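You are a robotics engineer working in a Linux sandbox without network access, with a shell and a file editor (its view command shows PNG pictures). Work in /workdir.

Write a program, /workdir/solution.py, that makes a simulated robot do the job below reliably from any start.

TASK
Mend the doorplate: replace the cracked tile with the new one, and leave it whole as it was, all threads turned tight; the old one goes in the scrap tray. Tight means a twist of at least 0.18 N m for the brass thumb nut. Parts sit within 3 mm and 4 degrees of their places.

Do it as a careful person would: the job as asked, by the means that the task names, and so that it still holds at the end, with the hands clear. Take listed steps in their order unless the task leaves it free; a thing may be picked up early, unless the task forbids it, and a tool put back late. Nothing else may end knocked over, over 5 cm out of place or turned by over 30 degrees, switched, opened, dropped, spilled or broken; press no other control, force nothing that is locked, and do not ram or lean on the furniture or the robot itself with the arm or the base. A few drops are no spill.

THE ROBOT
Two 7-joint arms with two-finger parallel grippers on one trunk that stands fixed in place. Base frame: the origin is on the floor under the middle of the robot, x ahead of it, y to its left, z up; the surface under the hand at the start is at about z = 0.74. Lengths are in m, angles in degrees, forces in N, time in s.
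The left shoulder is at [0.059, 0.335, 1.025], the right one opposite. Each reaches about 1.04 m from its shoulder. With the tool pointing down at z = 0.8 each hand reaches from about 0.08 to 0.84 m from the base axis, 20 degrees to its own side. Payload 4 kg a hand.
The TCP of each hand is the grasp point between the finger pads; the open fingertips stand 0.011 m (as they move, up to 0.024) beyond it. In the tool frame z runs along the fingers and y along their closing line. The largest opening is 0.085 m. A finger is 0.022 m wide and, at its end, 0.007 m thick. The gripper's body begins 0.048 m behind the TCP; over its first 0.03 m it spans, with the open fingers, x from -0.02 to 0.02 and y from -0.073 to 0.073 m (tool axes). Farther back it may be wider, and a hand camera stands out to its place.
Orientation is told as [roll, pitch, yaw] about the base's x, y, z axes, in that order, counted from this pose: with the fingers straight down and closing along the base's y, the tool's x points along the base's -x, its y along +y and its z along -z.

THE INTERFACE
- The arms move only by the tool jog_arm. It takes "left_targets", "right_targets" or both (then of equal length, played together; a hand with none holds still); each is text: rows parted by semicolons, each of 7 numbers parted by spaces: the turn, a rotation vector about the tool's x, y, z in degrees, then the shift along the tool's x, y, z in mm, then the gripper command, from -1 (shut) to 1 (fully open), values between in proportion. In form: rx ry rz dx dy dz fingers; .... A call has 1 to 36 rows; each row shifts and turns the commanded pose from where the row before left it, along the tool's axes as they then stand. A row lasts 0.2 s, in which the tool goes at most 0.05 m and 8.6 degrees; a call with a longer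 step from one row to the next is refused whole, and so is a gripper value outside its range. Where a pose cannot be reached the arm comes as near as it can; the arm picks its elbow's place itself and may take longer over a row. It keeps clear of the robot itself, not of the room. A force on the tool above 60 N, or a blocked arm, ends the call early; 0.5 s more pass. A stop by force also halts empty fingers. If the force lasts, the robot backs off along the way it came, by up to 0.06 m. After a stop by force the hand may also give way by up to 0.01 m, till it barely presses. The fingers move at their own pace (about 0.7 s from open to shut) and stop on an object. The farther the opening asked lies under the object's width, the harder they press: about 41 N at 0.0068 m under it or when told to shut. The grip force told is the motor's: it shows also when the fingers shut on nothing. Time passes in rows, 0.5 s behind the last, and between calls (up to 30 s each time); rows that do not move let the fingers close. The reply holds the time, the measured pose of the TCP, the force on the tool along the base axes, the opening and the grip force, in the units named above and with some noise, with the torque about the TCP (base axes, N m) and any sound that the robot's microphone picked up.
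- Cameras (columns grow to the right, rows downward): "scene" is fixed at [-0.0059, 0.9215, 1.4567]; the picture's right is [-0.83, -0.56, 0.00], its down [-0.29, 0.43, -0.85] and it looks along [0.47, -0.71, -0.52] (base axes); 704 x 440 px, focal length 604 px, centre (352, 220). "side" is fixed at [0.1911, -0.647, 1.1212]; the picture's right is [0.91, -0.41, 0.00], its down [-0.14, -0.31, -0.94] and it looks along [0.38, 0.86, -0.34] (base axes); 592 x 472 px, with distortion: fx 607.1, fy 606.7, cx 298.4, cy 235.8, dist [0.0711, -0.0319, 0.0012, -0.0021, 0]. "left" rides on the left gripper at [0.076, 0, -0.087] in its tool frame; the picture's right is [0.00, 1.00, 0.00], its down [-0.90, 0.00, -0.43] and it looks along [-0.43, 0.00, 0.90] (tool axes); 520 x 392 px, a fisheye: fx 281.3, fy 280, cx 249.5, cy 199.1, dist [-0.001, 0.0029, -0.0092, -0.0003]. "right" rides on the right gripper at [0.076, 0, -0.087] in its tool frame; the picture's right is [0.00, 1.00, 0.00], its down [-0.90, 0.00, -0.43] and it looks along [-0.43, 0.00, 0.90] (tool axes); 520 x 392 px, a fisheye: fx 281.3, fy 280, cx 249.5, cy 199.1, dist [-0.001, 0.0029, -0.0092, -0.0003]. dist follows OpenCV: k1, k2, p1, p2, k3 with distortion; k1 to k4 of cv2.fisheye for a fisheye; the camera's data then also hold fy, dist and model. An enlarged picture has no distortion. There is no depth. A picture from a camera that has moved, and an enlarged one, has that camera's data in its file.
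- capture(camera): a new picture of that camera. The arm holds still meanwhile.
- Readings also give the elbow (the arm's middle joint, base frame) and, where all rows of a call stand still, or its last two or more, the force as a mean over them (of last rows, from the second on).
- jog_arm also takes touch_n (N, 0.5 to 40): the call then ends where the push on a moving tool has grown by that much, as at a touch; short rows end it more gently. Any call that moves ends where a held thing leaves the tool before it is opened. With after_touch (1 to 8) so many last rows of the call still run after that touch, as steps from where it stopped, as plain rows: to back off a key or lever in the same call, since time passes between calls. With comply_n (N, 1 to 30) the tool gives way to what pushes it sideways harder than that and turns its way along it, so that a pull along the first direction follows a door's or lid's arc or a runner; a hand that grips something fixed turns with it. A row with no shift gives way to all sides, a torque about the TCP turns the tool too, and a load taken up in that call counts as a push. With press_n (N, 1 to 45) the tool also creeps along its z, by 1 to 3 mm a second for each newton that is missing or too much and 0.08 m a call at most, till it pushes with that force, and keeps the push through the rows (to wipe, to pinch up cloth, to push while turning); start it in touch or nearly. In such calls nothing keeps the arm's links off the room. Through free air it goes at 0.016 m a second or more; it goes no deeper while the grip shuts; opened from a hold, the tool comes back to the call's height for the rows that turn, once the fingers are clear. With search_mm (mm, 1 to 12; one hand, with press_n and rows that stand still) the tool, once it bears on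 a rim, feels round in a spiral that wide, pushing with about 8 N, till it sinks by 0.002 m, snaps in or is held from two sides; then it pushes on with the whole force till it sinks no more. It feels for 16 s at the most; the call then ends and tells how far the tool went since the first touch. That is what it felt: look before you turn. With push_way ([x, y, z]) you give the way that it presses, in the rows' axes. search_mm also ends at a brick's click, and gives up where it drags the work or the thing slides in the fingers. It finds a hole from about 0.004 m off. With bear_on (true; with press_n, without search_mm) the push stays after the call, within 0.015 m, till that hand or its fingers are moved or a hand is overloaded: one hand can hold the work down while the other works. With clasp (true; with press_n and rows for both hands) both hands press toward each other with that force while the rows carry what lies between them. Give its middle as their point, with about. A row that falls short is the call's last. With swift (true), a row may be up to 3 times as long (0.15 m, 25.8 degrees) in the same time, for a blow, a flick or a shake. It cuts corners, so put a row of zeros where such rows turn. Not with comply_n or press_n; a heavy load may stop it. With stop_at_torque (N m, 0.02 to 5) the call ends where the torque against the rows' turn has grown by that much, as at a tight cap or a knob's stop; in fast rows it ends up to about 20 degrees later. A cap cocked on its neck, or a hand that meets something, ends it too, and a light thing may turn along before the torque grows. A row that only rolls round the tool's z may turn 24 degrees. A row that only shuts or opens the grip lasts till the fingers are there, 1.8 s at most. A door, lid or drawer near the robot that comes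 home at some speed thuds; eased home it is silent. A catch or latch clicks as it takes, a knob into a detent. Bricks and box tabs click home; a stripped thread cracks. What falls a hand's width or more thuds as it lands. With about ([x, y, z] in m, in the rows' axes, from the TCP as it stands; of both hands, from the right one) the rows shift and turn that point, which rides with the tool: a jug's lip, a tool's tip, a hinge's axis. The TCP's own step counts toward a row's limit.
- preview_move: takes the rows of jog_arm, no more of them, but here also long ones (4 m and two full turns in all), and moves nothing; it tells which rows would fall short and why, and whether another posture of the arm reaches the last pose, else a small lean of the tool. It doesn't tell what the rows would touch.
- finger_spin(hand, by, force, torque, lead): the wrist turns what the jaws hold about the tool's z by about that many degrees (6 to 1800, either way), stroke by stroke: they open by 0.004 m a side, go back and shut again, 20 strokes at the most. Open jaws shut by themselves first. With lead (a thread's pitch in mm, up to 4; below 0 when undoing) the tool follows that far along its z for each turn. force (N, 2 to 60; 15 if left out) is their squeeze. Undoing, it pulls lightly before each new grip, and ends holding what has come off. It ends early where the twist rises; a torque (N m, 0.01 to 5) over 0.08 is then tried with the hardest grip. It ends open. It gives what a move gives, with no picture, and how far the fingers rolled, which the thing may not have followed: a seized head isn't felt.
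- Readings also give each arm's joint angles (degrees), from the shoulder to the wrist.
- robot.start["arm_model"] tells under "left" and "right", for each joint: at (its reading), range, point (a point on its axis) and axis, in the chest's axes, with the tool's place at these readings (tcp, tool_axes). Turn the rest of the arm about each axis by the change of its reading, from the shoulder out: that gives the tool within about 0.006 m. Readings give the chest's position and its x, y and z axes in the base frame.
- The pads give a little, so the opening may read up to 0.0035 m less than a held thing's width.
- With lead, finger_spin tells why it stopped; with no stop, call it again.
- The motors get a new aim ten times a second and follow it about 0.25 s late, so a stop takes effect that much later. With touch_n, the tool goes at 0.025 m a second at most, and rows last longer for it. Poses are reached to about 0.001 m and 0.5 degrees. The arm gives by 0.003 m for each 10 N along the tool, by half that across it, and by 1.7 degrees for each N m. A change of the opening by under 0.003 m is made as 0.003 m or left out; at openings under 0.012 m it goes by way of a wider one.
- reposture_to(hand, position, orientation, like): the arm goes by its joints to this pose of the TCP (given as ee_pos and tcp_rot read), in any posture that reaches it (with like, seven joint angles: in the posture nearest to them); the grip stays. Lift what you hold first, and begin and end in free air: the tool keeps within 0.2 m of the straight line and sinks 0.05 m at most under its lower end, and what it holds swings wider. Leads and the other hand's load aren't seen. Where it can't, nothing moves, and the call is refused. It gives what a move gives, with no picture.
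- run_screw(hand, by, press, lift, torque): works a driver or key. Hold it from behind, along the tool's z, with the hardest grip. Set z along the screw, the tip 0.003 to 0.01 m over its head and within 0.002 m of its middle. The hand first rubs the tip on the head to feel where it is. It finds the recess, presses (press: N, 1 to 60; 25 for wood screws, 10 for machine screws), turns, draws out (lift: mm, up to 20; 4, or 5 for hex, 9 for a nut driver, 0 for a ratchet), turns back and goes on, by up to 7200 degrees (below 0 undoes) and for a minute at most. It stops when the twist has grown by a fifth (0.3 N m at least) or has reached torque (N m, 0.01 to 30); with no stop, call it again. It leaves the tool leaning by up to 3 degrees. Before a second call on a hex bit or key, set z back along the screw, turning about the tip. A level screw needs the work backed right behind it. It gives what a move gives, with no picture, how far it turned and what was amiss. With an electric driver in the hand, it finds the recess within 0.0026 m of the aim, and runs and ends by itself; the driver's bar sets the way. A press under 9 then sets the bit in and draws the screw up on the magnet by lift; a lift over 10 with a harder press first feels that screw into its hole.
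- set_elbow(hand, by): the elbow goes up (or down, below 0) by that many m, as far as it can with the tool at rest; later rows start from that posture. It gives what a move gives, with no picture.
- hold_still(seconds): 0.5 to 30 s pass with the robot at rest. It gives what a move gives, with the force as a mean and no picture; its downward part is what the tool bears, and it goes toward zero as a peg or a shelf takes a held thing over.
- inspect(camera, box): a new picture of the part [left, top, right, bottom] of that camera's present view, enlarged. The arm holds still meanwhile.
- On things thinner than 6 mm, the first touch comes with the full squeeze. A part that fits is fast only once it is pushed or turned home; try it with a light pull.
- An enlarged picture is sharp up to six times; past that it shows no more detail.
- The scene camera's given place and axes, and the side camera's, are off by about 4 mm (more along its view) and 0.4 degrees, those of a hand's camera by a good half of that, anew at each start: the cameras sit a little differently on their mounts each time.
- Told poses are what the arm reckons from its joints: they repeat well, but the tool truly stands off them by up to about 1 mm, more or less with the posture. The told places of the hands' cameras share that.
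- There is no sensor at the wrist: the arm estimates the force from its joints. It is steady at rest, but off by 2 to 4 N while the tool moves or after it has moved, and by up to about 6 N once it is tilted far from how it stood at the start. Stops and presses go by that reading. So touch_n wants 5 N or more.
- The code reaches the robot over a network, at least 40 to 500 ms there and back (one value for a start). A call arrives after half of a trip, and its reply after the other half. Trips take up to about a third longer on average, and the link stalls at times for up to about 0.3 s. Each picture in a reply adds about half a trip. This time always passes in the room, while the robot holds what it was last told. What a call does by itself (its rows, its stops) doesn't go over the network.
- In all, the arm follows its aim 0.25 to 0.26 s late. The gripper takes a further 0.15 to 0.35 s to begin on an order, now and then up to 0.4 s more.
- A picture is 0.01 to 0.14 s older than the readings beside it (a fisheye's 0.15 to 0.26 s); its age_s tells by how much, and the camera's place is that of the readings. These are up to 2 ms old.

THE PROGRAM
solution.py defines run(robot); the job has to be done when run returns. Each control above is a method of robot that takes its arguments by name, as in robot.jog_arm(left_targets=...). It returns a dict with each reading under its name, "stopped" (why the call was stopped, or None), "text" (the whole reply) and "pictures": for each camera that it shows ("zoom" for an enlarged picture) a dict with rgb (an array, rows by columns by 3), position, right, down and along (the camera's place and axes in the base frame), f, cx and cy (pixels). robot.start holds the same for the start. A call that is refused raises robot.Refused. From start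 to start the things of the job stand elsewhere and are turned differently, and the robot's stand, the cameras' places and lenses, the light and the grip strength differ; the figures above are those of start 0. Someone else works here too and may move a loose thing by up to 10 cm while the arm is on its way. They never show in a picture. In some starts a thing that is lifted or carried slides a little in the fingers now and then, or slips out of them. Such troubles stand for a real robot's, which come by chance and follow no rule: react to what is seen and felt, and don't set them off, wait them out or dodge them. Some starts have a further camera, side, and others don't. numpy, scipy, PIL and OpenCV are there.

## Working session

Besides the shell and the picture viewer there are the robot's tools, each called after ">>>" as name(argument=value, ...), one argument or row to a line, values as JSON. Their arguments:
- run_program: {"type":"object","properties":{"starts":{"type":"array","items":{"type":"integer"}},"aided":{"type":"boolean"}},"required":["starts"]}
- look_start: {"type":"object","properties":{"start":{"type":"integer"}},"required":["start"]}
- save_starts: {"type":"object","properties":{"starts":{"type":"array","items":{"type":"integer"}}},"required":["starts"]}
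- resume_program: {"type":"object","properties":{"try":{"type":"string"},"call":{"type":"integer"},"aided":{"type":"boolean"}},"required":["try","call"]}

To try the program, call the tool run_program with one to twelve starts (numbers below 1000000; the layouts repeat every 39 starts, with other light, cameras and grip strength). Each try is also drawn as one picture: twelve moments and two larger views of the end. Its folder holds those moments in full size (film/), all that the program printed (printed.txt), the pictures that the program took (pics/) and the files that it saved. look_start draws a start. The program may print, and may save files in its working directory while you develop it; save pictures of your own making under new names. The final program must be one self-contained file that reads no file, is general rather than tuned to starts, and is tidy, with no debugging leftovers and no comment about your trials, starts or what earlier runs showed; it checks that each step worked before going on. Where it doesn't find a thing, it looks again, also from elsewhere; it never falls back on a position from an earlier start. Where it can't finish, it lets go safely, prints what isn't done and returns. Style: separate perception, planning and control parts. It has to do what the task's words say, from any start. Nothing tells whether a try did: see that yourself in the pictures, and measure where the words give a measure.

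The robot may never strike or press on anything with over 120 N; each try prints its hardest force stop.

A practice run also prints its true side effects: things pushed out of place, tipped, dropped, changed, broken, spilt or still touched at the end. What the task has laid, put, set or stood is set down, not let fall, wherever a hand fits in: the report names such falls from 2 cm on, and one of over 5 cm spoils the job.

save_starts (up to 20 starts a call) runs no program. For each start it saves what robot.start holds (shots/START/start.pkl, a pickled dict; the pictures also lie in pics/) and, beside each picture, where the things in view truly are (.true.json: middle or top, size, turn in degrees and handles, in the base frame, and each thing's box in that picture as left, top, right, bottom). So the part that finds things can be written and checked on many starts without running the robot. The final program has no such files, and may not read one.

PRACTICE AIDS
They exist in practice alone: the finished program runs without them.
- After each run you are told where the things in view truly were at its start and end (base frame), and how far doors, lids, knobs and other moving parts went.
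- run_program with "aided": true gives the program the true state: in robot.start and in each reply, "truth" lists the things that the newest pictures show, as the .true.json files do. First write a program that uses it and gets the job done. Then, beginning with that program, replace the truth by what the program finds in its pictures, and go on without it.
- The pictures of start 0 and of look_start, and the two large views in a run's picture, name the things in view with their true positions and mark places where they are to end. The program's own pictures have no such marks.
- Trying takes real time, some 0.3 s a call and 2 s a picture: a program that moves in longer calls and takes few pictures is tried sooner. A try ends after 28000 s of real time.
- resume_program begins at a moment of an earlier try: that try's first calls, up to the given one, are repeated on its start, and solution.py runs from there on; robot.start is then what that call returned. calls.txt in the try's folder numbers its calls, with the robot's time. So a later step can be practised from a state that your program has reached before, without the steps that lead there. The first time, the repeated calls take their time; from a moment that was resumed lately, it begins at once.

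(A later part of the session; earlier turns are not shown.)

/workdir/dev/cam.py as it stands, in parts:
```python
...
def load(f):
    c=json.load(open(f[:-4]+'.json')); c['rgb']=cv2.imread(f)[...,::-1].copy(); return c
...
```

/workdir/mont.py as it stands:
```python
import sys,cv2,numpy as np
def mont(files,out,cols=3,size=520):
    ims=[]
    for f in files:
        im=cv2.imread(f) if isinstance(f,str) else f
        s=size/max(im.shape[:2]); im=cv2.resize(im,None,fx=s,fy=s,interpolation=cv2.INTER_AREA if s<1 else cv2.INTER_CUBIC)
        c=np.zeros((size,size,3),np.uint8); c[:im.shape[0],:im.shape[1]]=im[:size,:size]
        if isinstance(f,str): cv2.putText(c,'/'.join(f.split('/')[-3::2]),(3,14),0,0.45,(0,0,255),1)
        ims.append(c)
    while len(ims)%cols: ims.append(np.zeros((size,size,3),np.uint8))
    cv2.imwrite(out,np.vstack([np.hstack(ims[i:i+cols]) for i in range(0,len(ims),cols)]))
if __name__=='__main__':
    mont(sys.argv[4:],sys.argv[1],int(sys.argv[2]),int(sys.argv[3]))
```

```bash
cd /workdir; ls runs; ls runs/014*; cat runs/014*/printed.txt
```

```text
003_start0
004_start0
005_start0
006_start0
007_start0
008_start0
009_start0
010_start0
011_start0
012_start0
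013_start0
014_start0
014_start13
014_start2
014_start21
014_start3
014_start9
runs/014_start0:
calls.txt
data.pkl
film
film.png
pics
printed.txt
solution.py

runs/014_start13:
calls.txt
data.pkl
film
film.png
pics
printed.txt
solution.py

runs/014_start2:
calls.txt
data.pkl
film
film.png
pics
printed.txt
solution.py

runs/014_start21:
calls.txt
data.pkl
film
film.png
pics
printed.txt
solution.py

runs/014_start3:
calls.txt
data.pkl
film
film.png
pics
printed.txt
solution.py

runs/014_start9:
calls.txt
data.pkl
film
film.png
pics
printed.txt
solution.py
left t 10.9 [0.36 0.4  1.  ] 360 err [0.3 0.3 0.4] [ 0.  -0.2  0.1] [5.6, 2.8, 20.1, 112.8, -1.1, 64.3, -165.2] None
right t 12.4 [ 0.5024 -0.2071  1.    ] 0 err [-0.5  0.  -0.1] [ 0.  0. -0.] [-15.9, 31.0, -50.7, 85.4, 24.4, 75.1, 142.9] None
right t 14.8 [0.53  0.012 0.86 ] -1 err [-0.7 -0.2 -0.7] [ 0.  0. -0.] [16.8, 52.7, -40.6, 70.9, 33.9, 68.1, 120.7] None
right t 19.3 [0.53  0.012 0.88 ] -91 err [-0.4 -0.8 -0.1] [ 0.1  0.2 -0.2] [25.9, 46.7, -19.9, 69.7, 15.5, 66.3, 42.5] None
right t 23.8 [0.53  0.012 0.86 ] -181 err [ 0.1  0.  -0.1] [-0.  -0.1 -0.1] [37.2, 46.0, 2.5, 71.9, -2.0, 62.1, -35.6] None
right t 28.3 [0.53  0.012 0.88 ] -271 err [-0.3 -0.2 -0.6] [ 0.1 -0.1  0.2] [48.4, 46.0, 24.7, 71.3, -19.1, 66.6, -113.6] None
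right t 37.0 [ 0.483 -0.213  0.84 ] -14 err [-0.1 -0.4 -0.3] [ 0.1 -0.1  0.1] [-12.8, 40.4, -43.2, 103.9, 35.5, 49.9, 118.8] None
right t 43.2 [ 0.483 -0.213  0.84 ] -194 err [-0.3 -0.8 -0.2] [ 0.   0.  -0.1] [19.0, 32.3, 5.5, 105.1, -4.4, 42.7, -25.1] None
left t 10.9 [0.36 0.4  1.  ] 360 err [ 0.1 -0.2 -0.3] [ 0.1 -0.1  0.1] [14.5, 2.8, 29.3, 113.2, -1.4, 64.3, -164.7] None
right t 12.4 [ 0.4593 -0.2907  1.    ] 0 err [-0.2  0.5 -0.4] [-0.1  0.1  0. ] [-42.6, 39.6, -83.2, 95.7, 39.8, 81.4, 134.2] None
right t 14.8 [ 0.519 -0.077  0.86 ] -23 err [0.2 0.  0.1] [0.1 0.1 0.2] [-1.1, 53.6, -58.4, 84.3, 47.2, 68.8, 93.1] None
right t 19.3 [ 0.519 -0.077  0.88 ] -113 err [-0.2  0.1  0.1] [-0.  -0.  -0.1] [7.5, 43.8, -37.9, 83.4, 28.6, 62.6, 15.9] None
right t 23.9 [ 0.519 -0.077  0.86 ] -203 err [-0.3  0.2  0.1] [-0.1  0.1  0. ] [20.3, 40.5, -14.3, 85.2, 11.1, 55.8, -60.6] None
right t 28.6 [ 0.519 -0.077  0.88 ] -293 err [-0.3 -0.2  0.2] [ 0.  -0.2  0.3] [34.4, 37.7, 9.4, 84.9, -6.7, 57.7, -136.1] None
right t 37.6 [ 0.489 -0.31   0.84 ] -27 err [-0.1 -0.5  0.3] [0.1 0.  0.1] [-34.8, 48.2, -61.3, 105.2, 49.9, 58.5, 105.9] None
right t 43.9 [ 0.489 -0.31   0.84 ] -207 err [-0.3 -0.3  0. ] [ 0.2 -0.1 -0. ] [-7.8, 32.5, -14.6, 106.4, 11.3, 42.3, -39.7] None
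left t 10.6 [0.36 0.4  1.  ] 360 err [-0.3  0.1  0.1] [-0.1 -0.3  0.1] [-4.3, 2.9, 9.8, 112.7, -0.7, 64.3, -165.8] None
right t 11.7 [ 0.427  -0.1703  1.    ] 0 err [0.2 0.4 0.4] [-0.1  0.1  0. ] [-8.7, 20.8, -44.0, 96.2, 15.3, 69.4, 141.2] None
right t 13.5 [ 0.441 -0.076  0.86 ] 20 err [ 0.2  0.1 -0.4] [-0.   0.1  0. ] [7.6, 39.5, -41.0, 98.7, 31.1, 53.8, 139.0] None
right t 17.1 [ 0.441 -0.076  0.88 ] -70 err [ 0.6 -0.2  0.6] [ 0.  -0.  -0.1] [20.9, 32.1, -18.8, 97.8, 12.5, 52.1, 65.2] None
right t 20.8 [ 0.441 -0.076  0.86 ] -160 err [ 0.3  0.4 -0.1] [-0.   0.1 -0.1] [37.8, 32.3, 6.3, 99.8, -4.5, 48.2, -9.5] None
right t 24.5 [ 0.441 -0.076  0.88 ] -250 err [0.  0.6 0. ] [-0.  -0.   0.1] [53.7, 32.5, 30.1, 99.3, -19.6, 53.5, -85.5] None
right t 31.4 [ 0.5   -0.349  0.84 ] -32 err [0.7 0.2 0.6] [-0.2  0.1 -0. ] [-20.9, 36.0, -27.4, 103.5, 22.4, 46.0, 130.3] None
right t 37.1 [ 0.5   -0.349  0.84 ] -212 err [0.2 0.1 0.4] [ 0.1  0.  -0.1] [12.3, 33.4, 21.9, 105.1, -17.1, 44.7, -13.3] None
left t 11.0 [0.36 0.4  1.  ] 360 err [ 0.3 -0.5  0. ] [ 0.1 -0.2  0. ] [14.9, 2.7, 29.7, 113.1, -1.5, 64.3, -164.5] None
right t 12.6 [ 0.483  -0.2494  1.    ] 0 err [-0.2  0.2 -0.2] [0. 0. 0.] [-28.7, 31.8, -62.7, 90.7, 28.9, 75.4, 142.0] None
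right t 15.0 [ 0.398 -0.084  0.86 ] 9 err [-0.  -0.1 -0.4] [ 0.1 -0.2 -0.2] [1.1, 40.2, -53.7, 106.6, 40.0, 54.1, 115.5] None
right t 19.2 [ 0.398 -0.084  0.88 ] -81 err [-0.2  0.1 -0.2] [-0.   0.1  0.1] [14.1, 30.2, -31.3, 105.3, 19.9, 50.0, 44.2] None
right t 23.4 [ 0.398 -0.084  0.86 ] -171 err [-0.3 -0.1  0.5] [0. 0. 0.] [31.5, 28.5, -6.1, 107.5, 4.1, 44.3, -30.8] None
right t 27.6 [ 0.398 -0.084  0.88 ] -261 err [ 0.2  0.4 -0. ] [ 0.1 -0.1  0.3] [48.9, 26.7, 18.2, 106.8, -11.0, 48.1, -105.9] None
right t 35.3 [ 0.478 -0.349  0.84 ] -32 err [0.2 0.2 0.2] [-0.1 -0.2 -0.1] [-30.2, 37.5, -40.9, 107.8, 33.2, 47.1, 119.7] None
right t 41.3 [ 0.478 -0.349  0.84 ] -212 err [-0.3 -0.2  0.1] [ 0.   0.2 -0.2] [3.3, 30.5, 8.6, 108.9, -6.5, 41.3, -23.0] None
left t 10.8 [0.36 0.4  1.  ] 360 err [ 0.4 -0.3  0.1] [-0.2  0.  -0. ] [15.2, 3.0, 30.4, 112.9, -1.9, 64.6, -164.0] None
right t 12.2 [ 0.4937 -0.2269  1.    ] 0 err [-0.1 -0.4 -0.1] [ 0.  -0.1  0. ] [-23.7, 33.0, -60.5, 87.9, 29.2, 76.2, 140.2] None
right t 14.5 [ 0.382 -0.074  0.86 ] -3 err [-0.5  0.   0.2] [ 0.1 -0.   0. ] [4.8, 38.0, -50.5, 107.8, 36.9, 52.0, 103.8] None
right t 18.8 [ 0.382 -0.074  0.88 ] -93 err [ 0.2 -0.2  0.1] [-0.  -0.1 -0.1] [18.8, 28.6, -27.5, 106.8, 17.2, 48.7, 32.0] None
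right t 23.1 [ 0.382 -0.074  0.86 ] -183 err [ 0.4 -0.4  0. ] [0.3 0.2 0.2] [35.8, 27.7, -2.9, 108.9, 1.4, 43.4, -42.3] None
right t 27.3 [ 0.382 -0.074  0.88 ] -273 err [-0.5  0.2  0.4] [ 0.1 -0.1  0.1] [54.2, 26.2, 21.8, 108.2, -12.8, 47.9, -118.7] None
right t 35.6 [ 0.519 -0.264  0.84 ] -21 err [-0. -0.  0.] [0.  0.  0.1] [-18.9, 43.0, -43.4, 98.7, 35.9, 53.1, 119.7] None
right t 41.6 [ 0.519 -0.264  0.84 ] -201 err [-0.5 -0.4  0.2] [0.2 0.2 0.1] [11.2, 34.7, 5.0, 100.0, -4.3, 45.6, -25.1] None
left t 10.8 [0.36 0.4  1.  ] 360 err [ 0.1 -0.4 -0.1] [-0.1 -0.2 -0.2] [-17.9, 3.4, -4.7, 112.2, 0.1, 64.3, -166.6] None
right t 11.9 [ 0.5174 -0.1655  1.    ] 0 err [-0.4 -0.1 -0.4] [0. 0. 0.] [-6.2, 32.7, -44.0, 80.0, 22.8, 76.3, 141.5] None
right t 14.3 [ 0.384 -0.018  0.86 ] 3 err [-0.3 -0.5 -0.7] [-0.3 -0.  -0.3] [18.3, 38.2, -39.7, 100.3, 30.0, 52.7, 112.0] None
right t 18.4 [ 0.384 -0.018  0.88 ] -87 err [ 0.5 -0.4  0.2] [-0.1 -0.  -0.1] [32.0, 31.1, -17.3, 99.5, 11.5, 51.2, 38.7] None
right t 22.6 [ 0.384 -0.018  0.86 ] -177 err [ 0.2 -0.6 -0.2] [0.1 0.1 0.2] [47.8, 31.4, 6.2, 101.7, -4.6, 47.2, -36.2] None
right t 26.7 [ 0.384 -0.018  0.88 ] -267 err [-0.3 -0.5 -0.5] [ 0.  -0.1 -0.1] [65.6, 31.9, 32.4, 101.2, -20.7, 52.9, -111.5] None
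right t 34.7 [ 0.569 -0.301  0.84 ] -26 err [-0.2 -0.3 -0. ] [ 0.  -0.2  0.1] [-15.7, 43.9, -31.9, 89.6, 26.9, 54.1, 129.1] None
right t 40.8 [ 0.569 -0.301  0.84 ] -206 err [-0.1 -0.8  0.5] [ 0.1 -0.   0.2] [13.0, 39.8, 16.3, 90.7, -13.4, 51.3, -17.9] None
```

```bash
cd /workdir && ls && ls dev runs && nproc && free -g
```

```text
dev
list.txt
mont.py
pics
runs
shots
solution.py
start0
tools_list.py
tools_list2.py
dev:
cam.py
ctl.py
probe_base.py

runs:
003_start0
004_start0
005_start0
006_start0
007_start0
008_start0
009_start0
010_start0
011_start0
012_start0
013_start0
014_start0
014_start13
014_start2
014_start21
014_start3
014_start9
2
               total        used        free      shared  buff/cache   available
Mem:               3           0           3           0           0           3
Swap:              0           0           0
```

```bash
cd /workdir && cat dev/cam.py dev/ctl.py solution.py && cat list.txt | head -60
```

```text
import numpy as np, cv2, json, pickle, glob
def project(c,P):
    d=np.asarray(P,float)-np.asarray(c['position'])
    x=d@np.asarray(c['right']); y=d@np.asarray(c['down']); z=d@np.asarray(c['along'])
    m=c.get('model'); fx=c['f']; fy=c.get('fy',fx)
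    if m=='fisheye':
        r=np.hypot(x,y); th=np.arctan2(r,z); k=c['dist']; t2=th*th
        s=th*(1+t2*(k[0]+t2*(k[1]+t2*(k[2]+t2*k[3]))))/np.maximum(r,1e-9); a,b=x*s,y*s; ok=th<1.1
    else:
        ok=z>0.02; z=np.maximum(z,0.02); a,b=x/z,y/z
        if m=='radial':
            k1,k2,p1,p2,k3=c['dist']; r2=a*a+b*b; ok&=r2<0.8; s=1+r2*(k1+r2*(k2+r2*k3))
            a,b=a*s+2*p1*a*b+p2*(r2+2*a*a), b*s+p1*(r2+2*b*b)+2*p2*a*b
    return np.stack([fx*a+c['cx'],fy*b+c['cy']],-1),ok
def ortho(c,z,x0,x1,y0,y1,res):
    X,Y=np.meshgrid(np.arange(x1,x0,-res),np.arange(y1,y0,-res),indexing='ij')
    uv,ok=project(c,np.stack([X,Y,np.full_like(X,z)],-1)); uv[~ok]=-100
    return cv2.remap(c['rgb'],uv[...,0].astype(np.float32),uv[...,1].astype(np.float32),cv2.INTER_LINEAR)
def load(f):
    c=json.load(open(f[:-4]+'.json')); c['rgb']=cv2.imread(f)[...,::-1].copy(); return c
def truth(s):
    th={}
    for f in glob.glob(f'/workdir/shots/{s}/pics/*.true.json'):
        for t in json.load(open(f))['things']:
            if 'centre' in t: th[t['name']]=t
    return th
import numpy as np, pickle
from scipy.spatial.transform import Rotation as Rot
np.set_printoptions(precision=4,suppress=True,linewidth=160)
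DOWN=np.diag([-1.,1,-1])
def rot_of(yaw,lean=(0,0)): return Rot.from_rotvec([lean[0],lean[1],0],degrees=True).as_matrix()@Rot.from_euler('z',yaw,degrees=True).as_matrix()@DOWN
def near(a,b,period=360): return a+period*round((b-a)/period)
class Hand:
    def __init__(s,robot,side):
        s.robot=robot; s.side=side; s.r=robot.start; s.sign=1 if side=='left' else -1
        s.shoulder=np.array([0.059,0.335*s.sign,1.025])
        s.aim=s.pos; s.aim_rot=s.rot; s.lean=np.zeros(2); s.opening=0.085
        s.yaw=near(s.r[side+'_tcp_rot'][2],s.mid_yaw(s.aim)-s.sign*s.r[side+'_joint angles'][6])
    pos=property(lambda s:np.array(s.r[s.side+'_ee_pos']))
    rot=property(lambda s:Rot.from_euler('xyz',s.r[s.side+'_tcp_rot'],degrees=True).as_matrix()@DOWN)
    def mid_yaw(s,p): return np.degrees(np.arctan2(*(np.array(p[:2])-s.shoulder[:2])[::-1]))+180*s.sign
    def move(s,p,yaw=None,lean=(0,0),opening=None,step=0.045,still=0,**k):
        p=np.array(p,float); yaw=s.yaw if yaw is None else near(yaw,s.mid_yaw(p)); lean=np.array(lean,float)
        if opening is not None: s.opening=opening
        n=int(max(1,np.ceil(np.linalg.norm(p-s.aim)/step),np.ceil(np.hypot(yaw-s.yaw,np.linalg.norm(lean-s.lean))/8)))
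        rows=[];p0=s.aim.copy()
        for t in list(np.arange(1,n+1)/n):
            R=rot_of(s.yaw+t*(yaw-s.yaw),s.lean+t*(lean-s.lean))
            rv=np.round(Rot.from_matrix(s.aim_rot.T@R).as_rotvec(degrees=True),1); d=np.round(s.aim_rot.T@(p0+t*(p-p0)-s.aim)*1000,1)
            s.aim=s.aim+s.aim_rot@d/1000; s.aim_rot=s.aim_rot@Rot.from_rotvec(rv,degrees=True).as_matrix()
            rows.append([*rv,*d])
        rows+=[[0]*6]*still; s.yaw=yaw; s.lean=lean
        for i in range(0,len(rows),36):
            s.r=s.robot.jog_arm(**{s.side+'_targets':';'.join(' '.join('%.1f'%v for v in r)+' %.3f'%(s.opening/0.0425-1) for r in rows[i:i+36])},**k)
        print(s.side,'t',s.r['time_s'],p,round(yaw),'err',np.round((s.pos-s.aim)*1000,1),np.round(Rot.from_matrix(s.rot@s.aim_rot.T).as_rotvec(degrees=True),1),s.r[s.side+'_joint angles'],s.r['stopped'])
import numpy as np, pickle
from scipy.spatial.transform import Rotation as Rot
np.set_printoptions(precision=4,suppress=True,linewidth=160)
DOWN=np.diag([-1.,1,-1])
def rot_of(yaw,lean=(0,0)): return Rot.from_rotvec([lean[0],lean[1],0],degrees=True).as_matrix()@Rot.from_euler('z',yaw,degrees=True).as_matrix()@DOWN
def near(a,b,period=360): return a+period*round((b-a)/period)
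class Hand:
    def __init__(s,robot,side):
        s.robot=robot; s.side=side; s.r=robot.start; s.sign=1 if side=='left' else -1
        s.shoulder=np.array([0.059,0.335*s.sign,1.025])
        s.aim=s.pos; s.aim_rot=s.rot; s.lean=np.zeros(2); s.opening=0.085
        s.yaw=near(s.r[side+'_tcp_rot'][2],s.mid_yaw(s.aim)-s.sign*s.r[side+'_joint angles'][6])
    pos=property(lambda s:np.array(s.r[s.side+'_ee_pos']))
    rot=property(lambda s:Rot.from_euler('xyz',s.r[s.side+'_tcp_rot'],degrees=True).as_matrix()@DOWN)
    def mid_yaw(s,p): return np.degrees(np.arctan2(*(np.array(p[:2])-s.shoulder[:2])[::-1]))+180*s.sign
    def move(s,p,yaw=None,lean=(0,0),opening=None,step=0.045,still=0,**k):
        p=np.array(p,float); yaw=s.yaw if yaw is None else near(yaw,s.mid_yaw(p)); lean=np.array(lean,float)
        if opening is not None: s.opening=opening
        n=int(max(1,np.ceil(np.linalg.norm(p-s.aim)/step),np.ceil(np.hypot(yaw-s.yaw,np.linalg.norm(lean-s.lean))/8)))
        rows=[];p0=s.aim.copy()
        for t in list(np.arange(1,n+1)/n):
            R=rot_of(s.yaw+t*(yaw-s.yaw),s.lean+t*(lean-s.lean))
            rv=np.round(Rot.from_matrix(s.aim_rot.T@R).as_rotvec(degrees=True),1); d=np.round(s.aim_rot.T@(p0+t*(p-p0)-s.aim)*1000,1)
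            s.aim=s.aim+s.aim_rot@d/1000; s.aim_rot=s.aim_rot@Rot.from_rotvec(rv,degrees=True).as_matrix()
            rows.append([*rv,*d])
        rows+=[[0]*6]*still; s.yaw=yaw; s.lean=lean
        for i in range(0,len(rows),36):
            s.r=s.robot.jog_arm(**{s.side+'_targets':';'.join(' '.join('%.1f'%v for v in r)+' %.3f'%(s.opening/0.0425-1) for r in rows[i:i+36])},**k)
        print(s.side,'t',s.r['time_s'],p,round(yaw),'err',np.round((s.pos-s.aim)*1000,1),np.round(Rot.from_matrix(s.rot@s.aim_rot.T).as_rotvec(degrees=True),1),s.r[s.side+'_joint angles'],s.r['stopped'])
def run(robot):
    T={t['name']:t for t in robot.start['truth'] if 'centre' in t}
    L=Hand(robot,'left'); R=Hand(robot,'right'); log=[]
    def pic(H,tag,box=None):
        z=robot.inspect(camera=H.side,box=box) if box else robot.capture(camera=H.side)
        log.append(dict(tag=tag,side=H.side,pic=list(z['pictures'].values())[0],r={k:v for k,v in z.items() if k not in('pictures','text')}))
    L.move([0.36,0.40,1.0],0,opening=0.04,still=2)
    pic(L,'fing',[150,200,350,380])
    b=T['doorplate back']; c=np.array([*b['centre'][:2],0.86]); y=b['yaw']
    R.move([*R.aim[:2],1.0])
    for k,dy in enumerate((90,0,-90,-180)):
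        R.move(c+[0,0,0.02*(k%2)],y+dy,still=2,opening=(0.085,0.066,0.04,0.075)[k])
        pic(R,'plate',[70,20,430,340])
        pic(R,'fing',[120,200,380,380] if k!=2 else [150,200,350,380])
    if 'new tile' in T:
        t=np.array(T['new tile']['centre'])
        if np.linalg.norm(t[:2]-R.shoulder[:2])<0.7:
            for dy in (-30,-210):
                R.move([t[0],t[1],0.84],R.mid_yaw(t)+180+dy,opening=0.075,still=2)
                pic(R,'tile',[170,110,330,270])
    pickle.dump(dict(log=log,truth=T),open('data.pkl','wb'))
--- 0 [0.4974, 0.2188, 0.9851] [0.5024, -0.2071, 1.0413] [0.0001, 0.0001, 1.0248] ['scene', 'right', 'left', 'side']
    brass thumb nut [0.528, -0.079, 0.78] [0.026, 0.026, 0.015] -91.0 0 [0.773, 0.788]
    brass thumb nut [0.531, 0.103, 0.78] [0.026, 0.026, 0.015] -91.0 0 [0.773, 0.788]
    cracked tile [0.53, 0.012, 0.758] [0.044, 0.05, 0.013] -91.0 0 [0.752, 0.765]
    doorplate back [0.53, 0.012, 0.762] [0.3, 0.096, 0.044] -91.0 0 [0.74, 0.784]
    doorplate leaflet [0.794, 0.101, 0.873] [0.42, 0.193, 0.265] -86.0 0 [0.74, 1.005]
    new tile [0.483, -0.213, 0.752] [0.044, 0.05, 0.013] -20.0 13 [0.74, 0.765]
    number five tile [0.53, 0.061, 0.758] [0.044, 0.05, 0.013] -91.0 0 [0.752, 0.765]
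    number three tile [0.529, -0.037, 0.758] [0.044, 0.05, 0.013] -91.0 0 [0.752, 0.765]
    scrap tray [0.561, 0.283, 0.752] [0.12, 0.11, 0.024] -79.0 0 [0.74, 0.764]
    tile board [0.584, -0.306, 0.748] [0.28, 0.19, 0.016] -93.0 0 [0.74, 0.756]
    tile frame [0.53, 0.012, 0.769] [0.214, 0.058, 0.008] -91.0 0 [0.765, 0.773]
--- 1 [0.4458, 0.1126, 1.0524] [0.4786, -0.2581, 1.0195] [-0.0, -0.0, 1.0247] ['scene', 'right', 'left', 'side']
    brass thumb nut [0.63, -0.07, 0.78] [0.026, 0.026, 0.015] -27.0 0 [0.773, 0.788]
    brass thumb nut [0.792, -0.153, 0.78] [0.026, 0.026, 0.015] -27.0 0 [0.773, 0.788]
    cracked tile [0.711, -0.111, 0.758] [0.044, 0.05, 0.013] -27.0 0 [0.752, 0.765]
    doorplate back [0.711, -0.111, 0.762] [0.3, 0.096, 0.044] -27.0 0 [0.74, 0.784]
    new tile [0.934, -0.142, 0.754] [0.044, 0.05, 0.013] 155.0 0 [0.748, 0.761]
    number five tile [0.668, -0.089, 0.758] [0.044, 0.05, 0.013] -27.0 0 [0.752, 0.765]
    number three tile [0.755, -0.134, 0.758] [0.044, 0.05, 0.013] -27.0 0 [0.752, 0.765]
    scrap tray [0.601, 0.183, 0.752] [0.12, 0.11, 0.024] -45.0 0 [0.74, 0.764]
    tile frame [0.711, -0.111, 0.769] [0.214, 0.058, 0.008] -27.0 0 [0.765, 0.773]
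--- 2 [0.4366, 0.1436, 1.054] [0.427, -0.1703, 1.0835] [0.0001, -0.0001, 1.0249] ['scene', 'right', 'left', 'side']
    brass thumb nut [0.41, 0.01, 0.78] [0.026, 0.026, 0.015] -70.0 0 [0.773, 0.788]
    brass thumb nut [0.472, -0.161, 0.78] [0.026, 0.026, 0.015] -70.0 0 [0.773, 0.788]
    cracked tile [0.441, -0.076, 0.758] [0.044, 0.05, 0.013] -70.0 0 [0.752, 0.765]
    doorplate back [0.441, -0.076, 0.762] [0.3, 0.096, 0.044] -70.0 0 [0.74, 0.784]
    doorplate leaflet [0.761, -0.003, 0.873] [0.42, 0.193, 0.265] -98.0 0 [0.74, 1.005]
    new tile [0.5, -0.349, 0.754] [0.044, 0.05, 0.013] -153.0 0 [0.748, 0.761]
    number five tile [0.424, -0.03, 0.758] [0.044, 0.05, 0.013] -70.0 0 [0.752, 0.765]
    number three tile [0.458, -0.122, 0.758] [0.044, 0.05, 0.013] -70.0 0 [0.752, 0.765]
    scrap tray [0.534, 0.208, 0.752] [0.12, 0.11, 0.024] -80.0 0 [0.74, 0.764]
    tile board [0.573, -0.397, 0.748] [0.28, 0.19, 0.016] -90.0 0 [0.74, 0.756]
    tile frame [0.441, -0.076, 0.769] [0.214, 0.058, 0.008] -70.0 0 [0.765, 0.773]
--- 3 [0.5265, 0.1344, 0.9902] [0.4937, -0.2269, 0.9877] [0.0001, -0.0, 1.0248] ['scene', 'right', 'left', 'side']
    brass thumb nut [0.378, -0.165, 0.78] [0.026, 0.026, 0.015] -93.0 0 [0.773, 0.788]
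    brass thumb nut [0.387, 0.017, 0.78] [0.026, 0.026, 0.015] -93.0 0 [0.773, 0.788]
    cracked tile [0.382, -0.074, 0.758] [0.044, 0.05, 0.013] -93.0 0 [0.752, 0.765]
    doorplate back [0.382, -0.074, 0.762] [0.3, 0.096, 0.044] -93.0 0 [0.74, 0.784]
    doorplate leaflet [0.785, -0.032, 0.873] [0.42, 0.193, 0.265] -84.0 0 [0.74, 1.005]
    new tile [0.519, -0.264, 0.753] [0.044, 0.05, 0.013] -25.0 14 [0.74, 0.767]
    number five tile [0.385, -0.025, 0.758] [0.044, 0.05, 0.013] -93.0 0 [0.752, 0.765]
    number three tile [0.38, -0.123, 0.758] [0.044, 0.05, 0.013] -93.0 0 [0.752, 0.765]
    scrap tray [0.535, 0.197, 0.752] [0.12, 0.11, 0.024] -74.0 0 [0.74, 0.764]
    tile board [0.499, -0.408, 0.748] [0.28, 0.19, 0.016] -97.0 0 [0.74, 0.756]
    tile frame [0.382, -0.074, 0.769] [0.214, 0.058, 0.008] -93.0 0 [0.765, 0.773]
--- 4 [0.4475, 0.1058, 1.0552] [0.416, -0.1958, 1.0729] [0.0001, 0.0, 1.0249] ['scene', 'right', 'left', 'side']
    brass thumb nut [0.566, -0.211, 0.78] [0.026, 0.026, 0.015] -95.0 0 [0.773, 0.788]
    brass thumb nut [0.582, -0.03, 0.78] [0.026, 0.026, 0.015] -95.0 0 [0.773, 0.788]
    cracked tile [0.574, -0.12, 0.758] [0.044, 0.05, 0.013] -95.0 0 [0.752, 0.765]
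    doorplate back [0.574, -0.12, 0.762] [0.3, 0.096, 0.044] -95.0 0 [0.74, 0.784]
    new tile [0.559, -0.381, 0.754] [0.044, 0.05, 0.013] -39.0 0 [0.748, 0.761]
    number five tile [0.579, -0.071, 0.758] [0.044, 0.05, 0.013] -95.0 0 [0.752, 0.765]
    number three tile [0.57, -0.169, 0.758] [0.044, 0.05, 0.013] -95.0 0 [0.752, 0.765]
    scrap tray [0.598, 0.166, 0.752] [0.12, 0.11, 0.024] -96.0 0 [0.74, 0.764]
    tile frame [0.574, -0.12, 0.769] [0.214, 0.058, 0.008] -95.0 0 [0.765, 0.773]
--- 5 [0.4331, 0.1549, 1.0734] [0.5036, -0.3735, 0.9895] [-0.0001, -0.0, 1.0249] ['scene', 'right', 'left', 'side']
    brass thumb nut [0.511, -0.2, 0.78] [0.026, 0.026, 0.015] -114.0 0 [0.773, 0.788]
    brass thumb nut [0.584, -0.034, 0.78] [0.026, 0.026, 0.015] -114.0 0 [0.773, 0.788]
    cracked tile [0.548, -0.117, 0.758] [0.044, 0.05, 0.013] -114.0 0 [0.752, 0.765]
```

```bash
cd /workdir && python3 - <<'E'
import pickle,numpy as np,cv2
ims=[]
for s in (0,3):
    d=pickle.load(open(f'runs/014_start{s}/data.pkl','rb'))
    for l in d['log']:
        p=l['pic']; print(s,l['tag'],l['side'],p['rgb'].shape,round(p['f']),round(p['cx']),round(p['cy']),l['r'][l['side']+'_grip_width'],np.round(l['r'][l['side']+'_ee_pos'],4),l['r'][l['side']+'_tcp_rot'])
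    print(p.keys())
E
ls runs/014_start0/pics; python3 mont.py pics/m.png 4 400 $(ls runs/014_start0/pics/*zoom*.png)
```

```text
000_left.json
000_left.png
000_right.json
000_right.png
000_scene.json
000_scene.png
000_side.json
000_side.png
004_zoom.json
004_zoom.png
008_zoom.json
008_zoom.png
009_zoom.json
009_zoom.png
011_zoom.json
011_zoom.png
012_zoom.json
012_zoom.png
015_zoom.json
015_zoom.png
016_zoom.json
016_zoom.png
019_zoom.json
019_zoom.png
020_zoom.json
020_zoom.png
023_zoom.json
023_zoom.png
026_zoom.json
026_zoom.pngTraceback (most recent call last):
  File "<stdin>", line 6, in <module>
KeyError: 'left_grip_width'
```

View /workdir/pics/m.png

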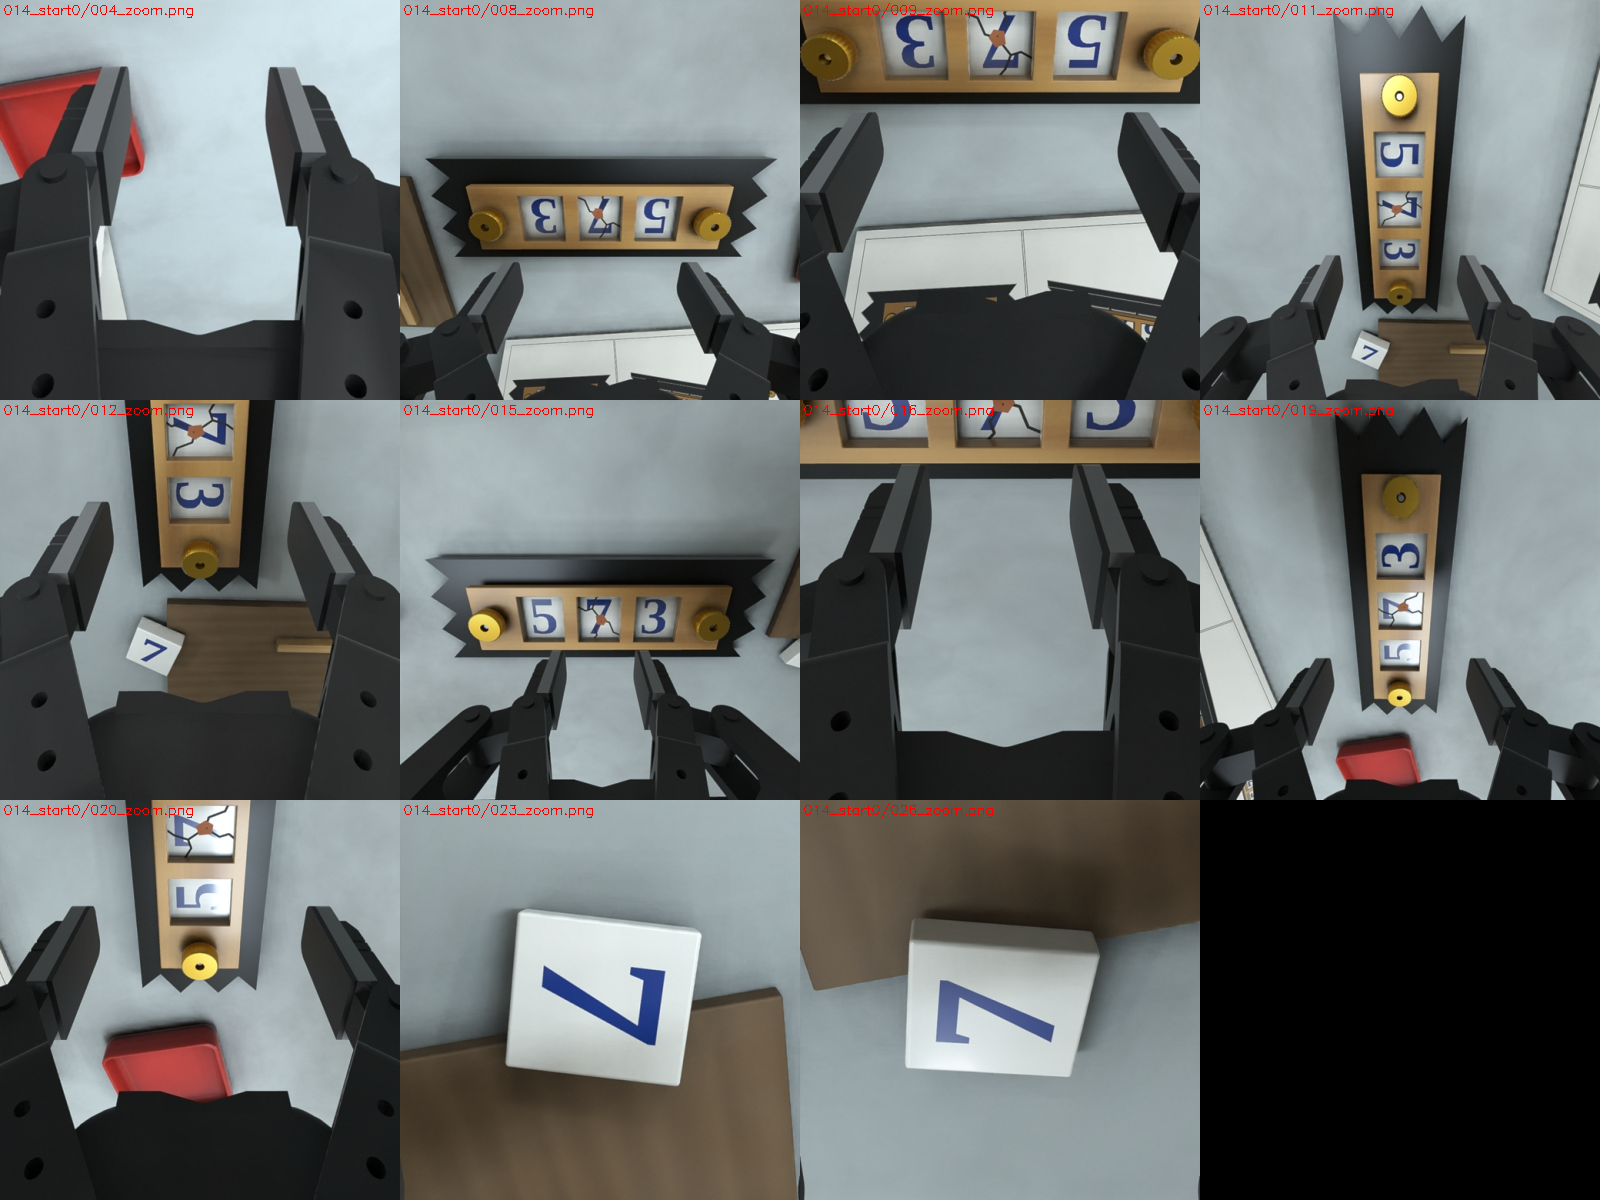

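```bash
cd /workdir && python3 - <<'E'
import pickle,numpy as np,cv2
d=pickle.load(open(f'runs/014_start0/data.pkl','rb'))
for l in d['log'][:3]:
    p=l['pic']; print({k:v for k,v in p.items() if k!='rgb'}); print({k:v for k,v in l['r'].items() if k!='truth'})
E
cat runs/014_start0/printed.txt; cat runs/014_start0/calls.txt | head -30; cat runs/014_start0/pics/008_zoom.json
```

```text
{'position': array([0.2845, 0.4002, 1.0873]), 'right': array([-0.0012,  1.    ,  0.0012]), 'down': array([9.010e-01, 6.000e-04, 4.336e-01]), 'along': array([ 0.4336,  0.0017, -0.901 ]), 'f': 592.5, 'cx': 258.3, 'cy': 22.5, 'age_s': 0.203}
{'stopped': None, '2.11 times; it has an f, cx and cy of its own': ''}
{'position': array([0.4533, 0.0128, 0.9466]), 'right': array([0.0179, 0.9999, 0.0012]), 'down': array([ 0.9026, -0.0166,  0.4302]), 'along': array([ 0.4302, -0.0066, -0.9027]), 'f': 286.6, 'cx': 258.7, 'cy': 295.7, 'age_s': 0.255}
{'stopped': None, '1.02 times; it has an f, cx and cy of its own': ''}
{'position': array([0.4533, 0.0127, 0.9467]), 'right': array([0.0179, 0.9999, 0.0012]), 'down': array([ 0.9025, -0.0166,  0.4304]), 'along': array([ 0.4303, -0.0066, -0.9027]), 'f': 437.6, 'cx': 258.7, 'cy': 77.2, 'age_s': 0.251}
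{'stopped': None, '1.56 times; it has an f, cx and cy of its own': ''}
left t 10.9 [0.36 0.4  1.  ] 360 err [0.3 0.3 0.4] [ 0.  -0.2  0.1] [5.6, 2.8, 20.1, 112.8, -1.1, 64.3, -165.2] None
right t 12.4 [ 0.5024 -0.2071  1.    ] 0 err [-0.5  0.  -0.1] [ 0.  0. -0.] [-15.9, 31.0, -50.7, 85.4, 24.4, 75.1, 142.9] None
right t 14.8 [0.53  0.012 0.86 ] -1 err [-0.7 -0.2 -0.7] [ 0.  0. -0.] [16.8, 52.7, -40.6, 70.9, 33.9, 68.1, 120.7] None
right t 19.3 [0.53  0.012 0.88 ] -91 err [-0.4 -0.8 -0.1] [ 0.1  0.2 -0.2] [25.9, 46.7, -19.9, 69.7, 15.5, 66.3, 42.5] None
right t 23.8 [0.53  0.012 0.86 ] -181 err [ 0.1  0.  -0.1] [-0.  -0.1 -0.1] [37.2, 46.0, 2.5, 71.9, -2.0, 62.1, -35.6] None
right t 28.3 [0.53  0.012 0.88 ] -271 err [-0.3 -0.2 -0.6] [ 0.1 -0.1  0.2] [48.4, 46.0, 24.7, 71.3, -19.1, 66.6, -113.6] None
right t 37.0 [ 0.483 -0.213  0.84 ] -14 err [-0.1 -0.4 -0.3] [ 0.1 -0.1  0.1] [-12.8, 40.4, -43.2, 103.9, 35.5, 49.9, 118.8] None
right t 43.2 [ 0.483 -0.213  0.84 ] -194 err [-0.3 -0.8 -0.2] [ 0.   0.  -0.1] [19.0, 32.3, 5.5, 105.1, -4.4, 42.7, -25.1] None
1 7.9 s jog_arm
2 10.9 s jog_arm
3 11.3 s inspect
4 12.4 s jog_arm
5 14.8 s jog_arm
6 15.1 s inspect
7 15.5 s inspect
8 19.3 s jog_arm
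9 19.6 s inspect
10 20.1 s inspect
11 23.8 s jog_arm
12 24.1 s inspect
13 24.5 s inspect
14 28.3 s jog_arm
15 28.6 s inspect
16 29.0 s inspect
17 37.0 s jog_arm
18 37.3 s inspect
19 43.2 s jog_arm
20 43.5 s inspect
{"position": [0.4533, 0.0128, 0.9466], "right": [0.0179, 0.9999, 0.0012], "down": [0.9026, -0.0166, 0.4302], "along": [0.4302, -0.0066, -0.9027], "f": 286.6, "cx": 258.7, "cy": 295.7, "age_s": 0.255}
```

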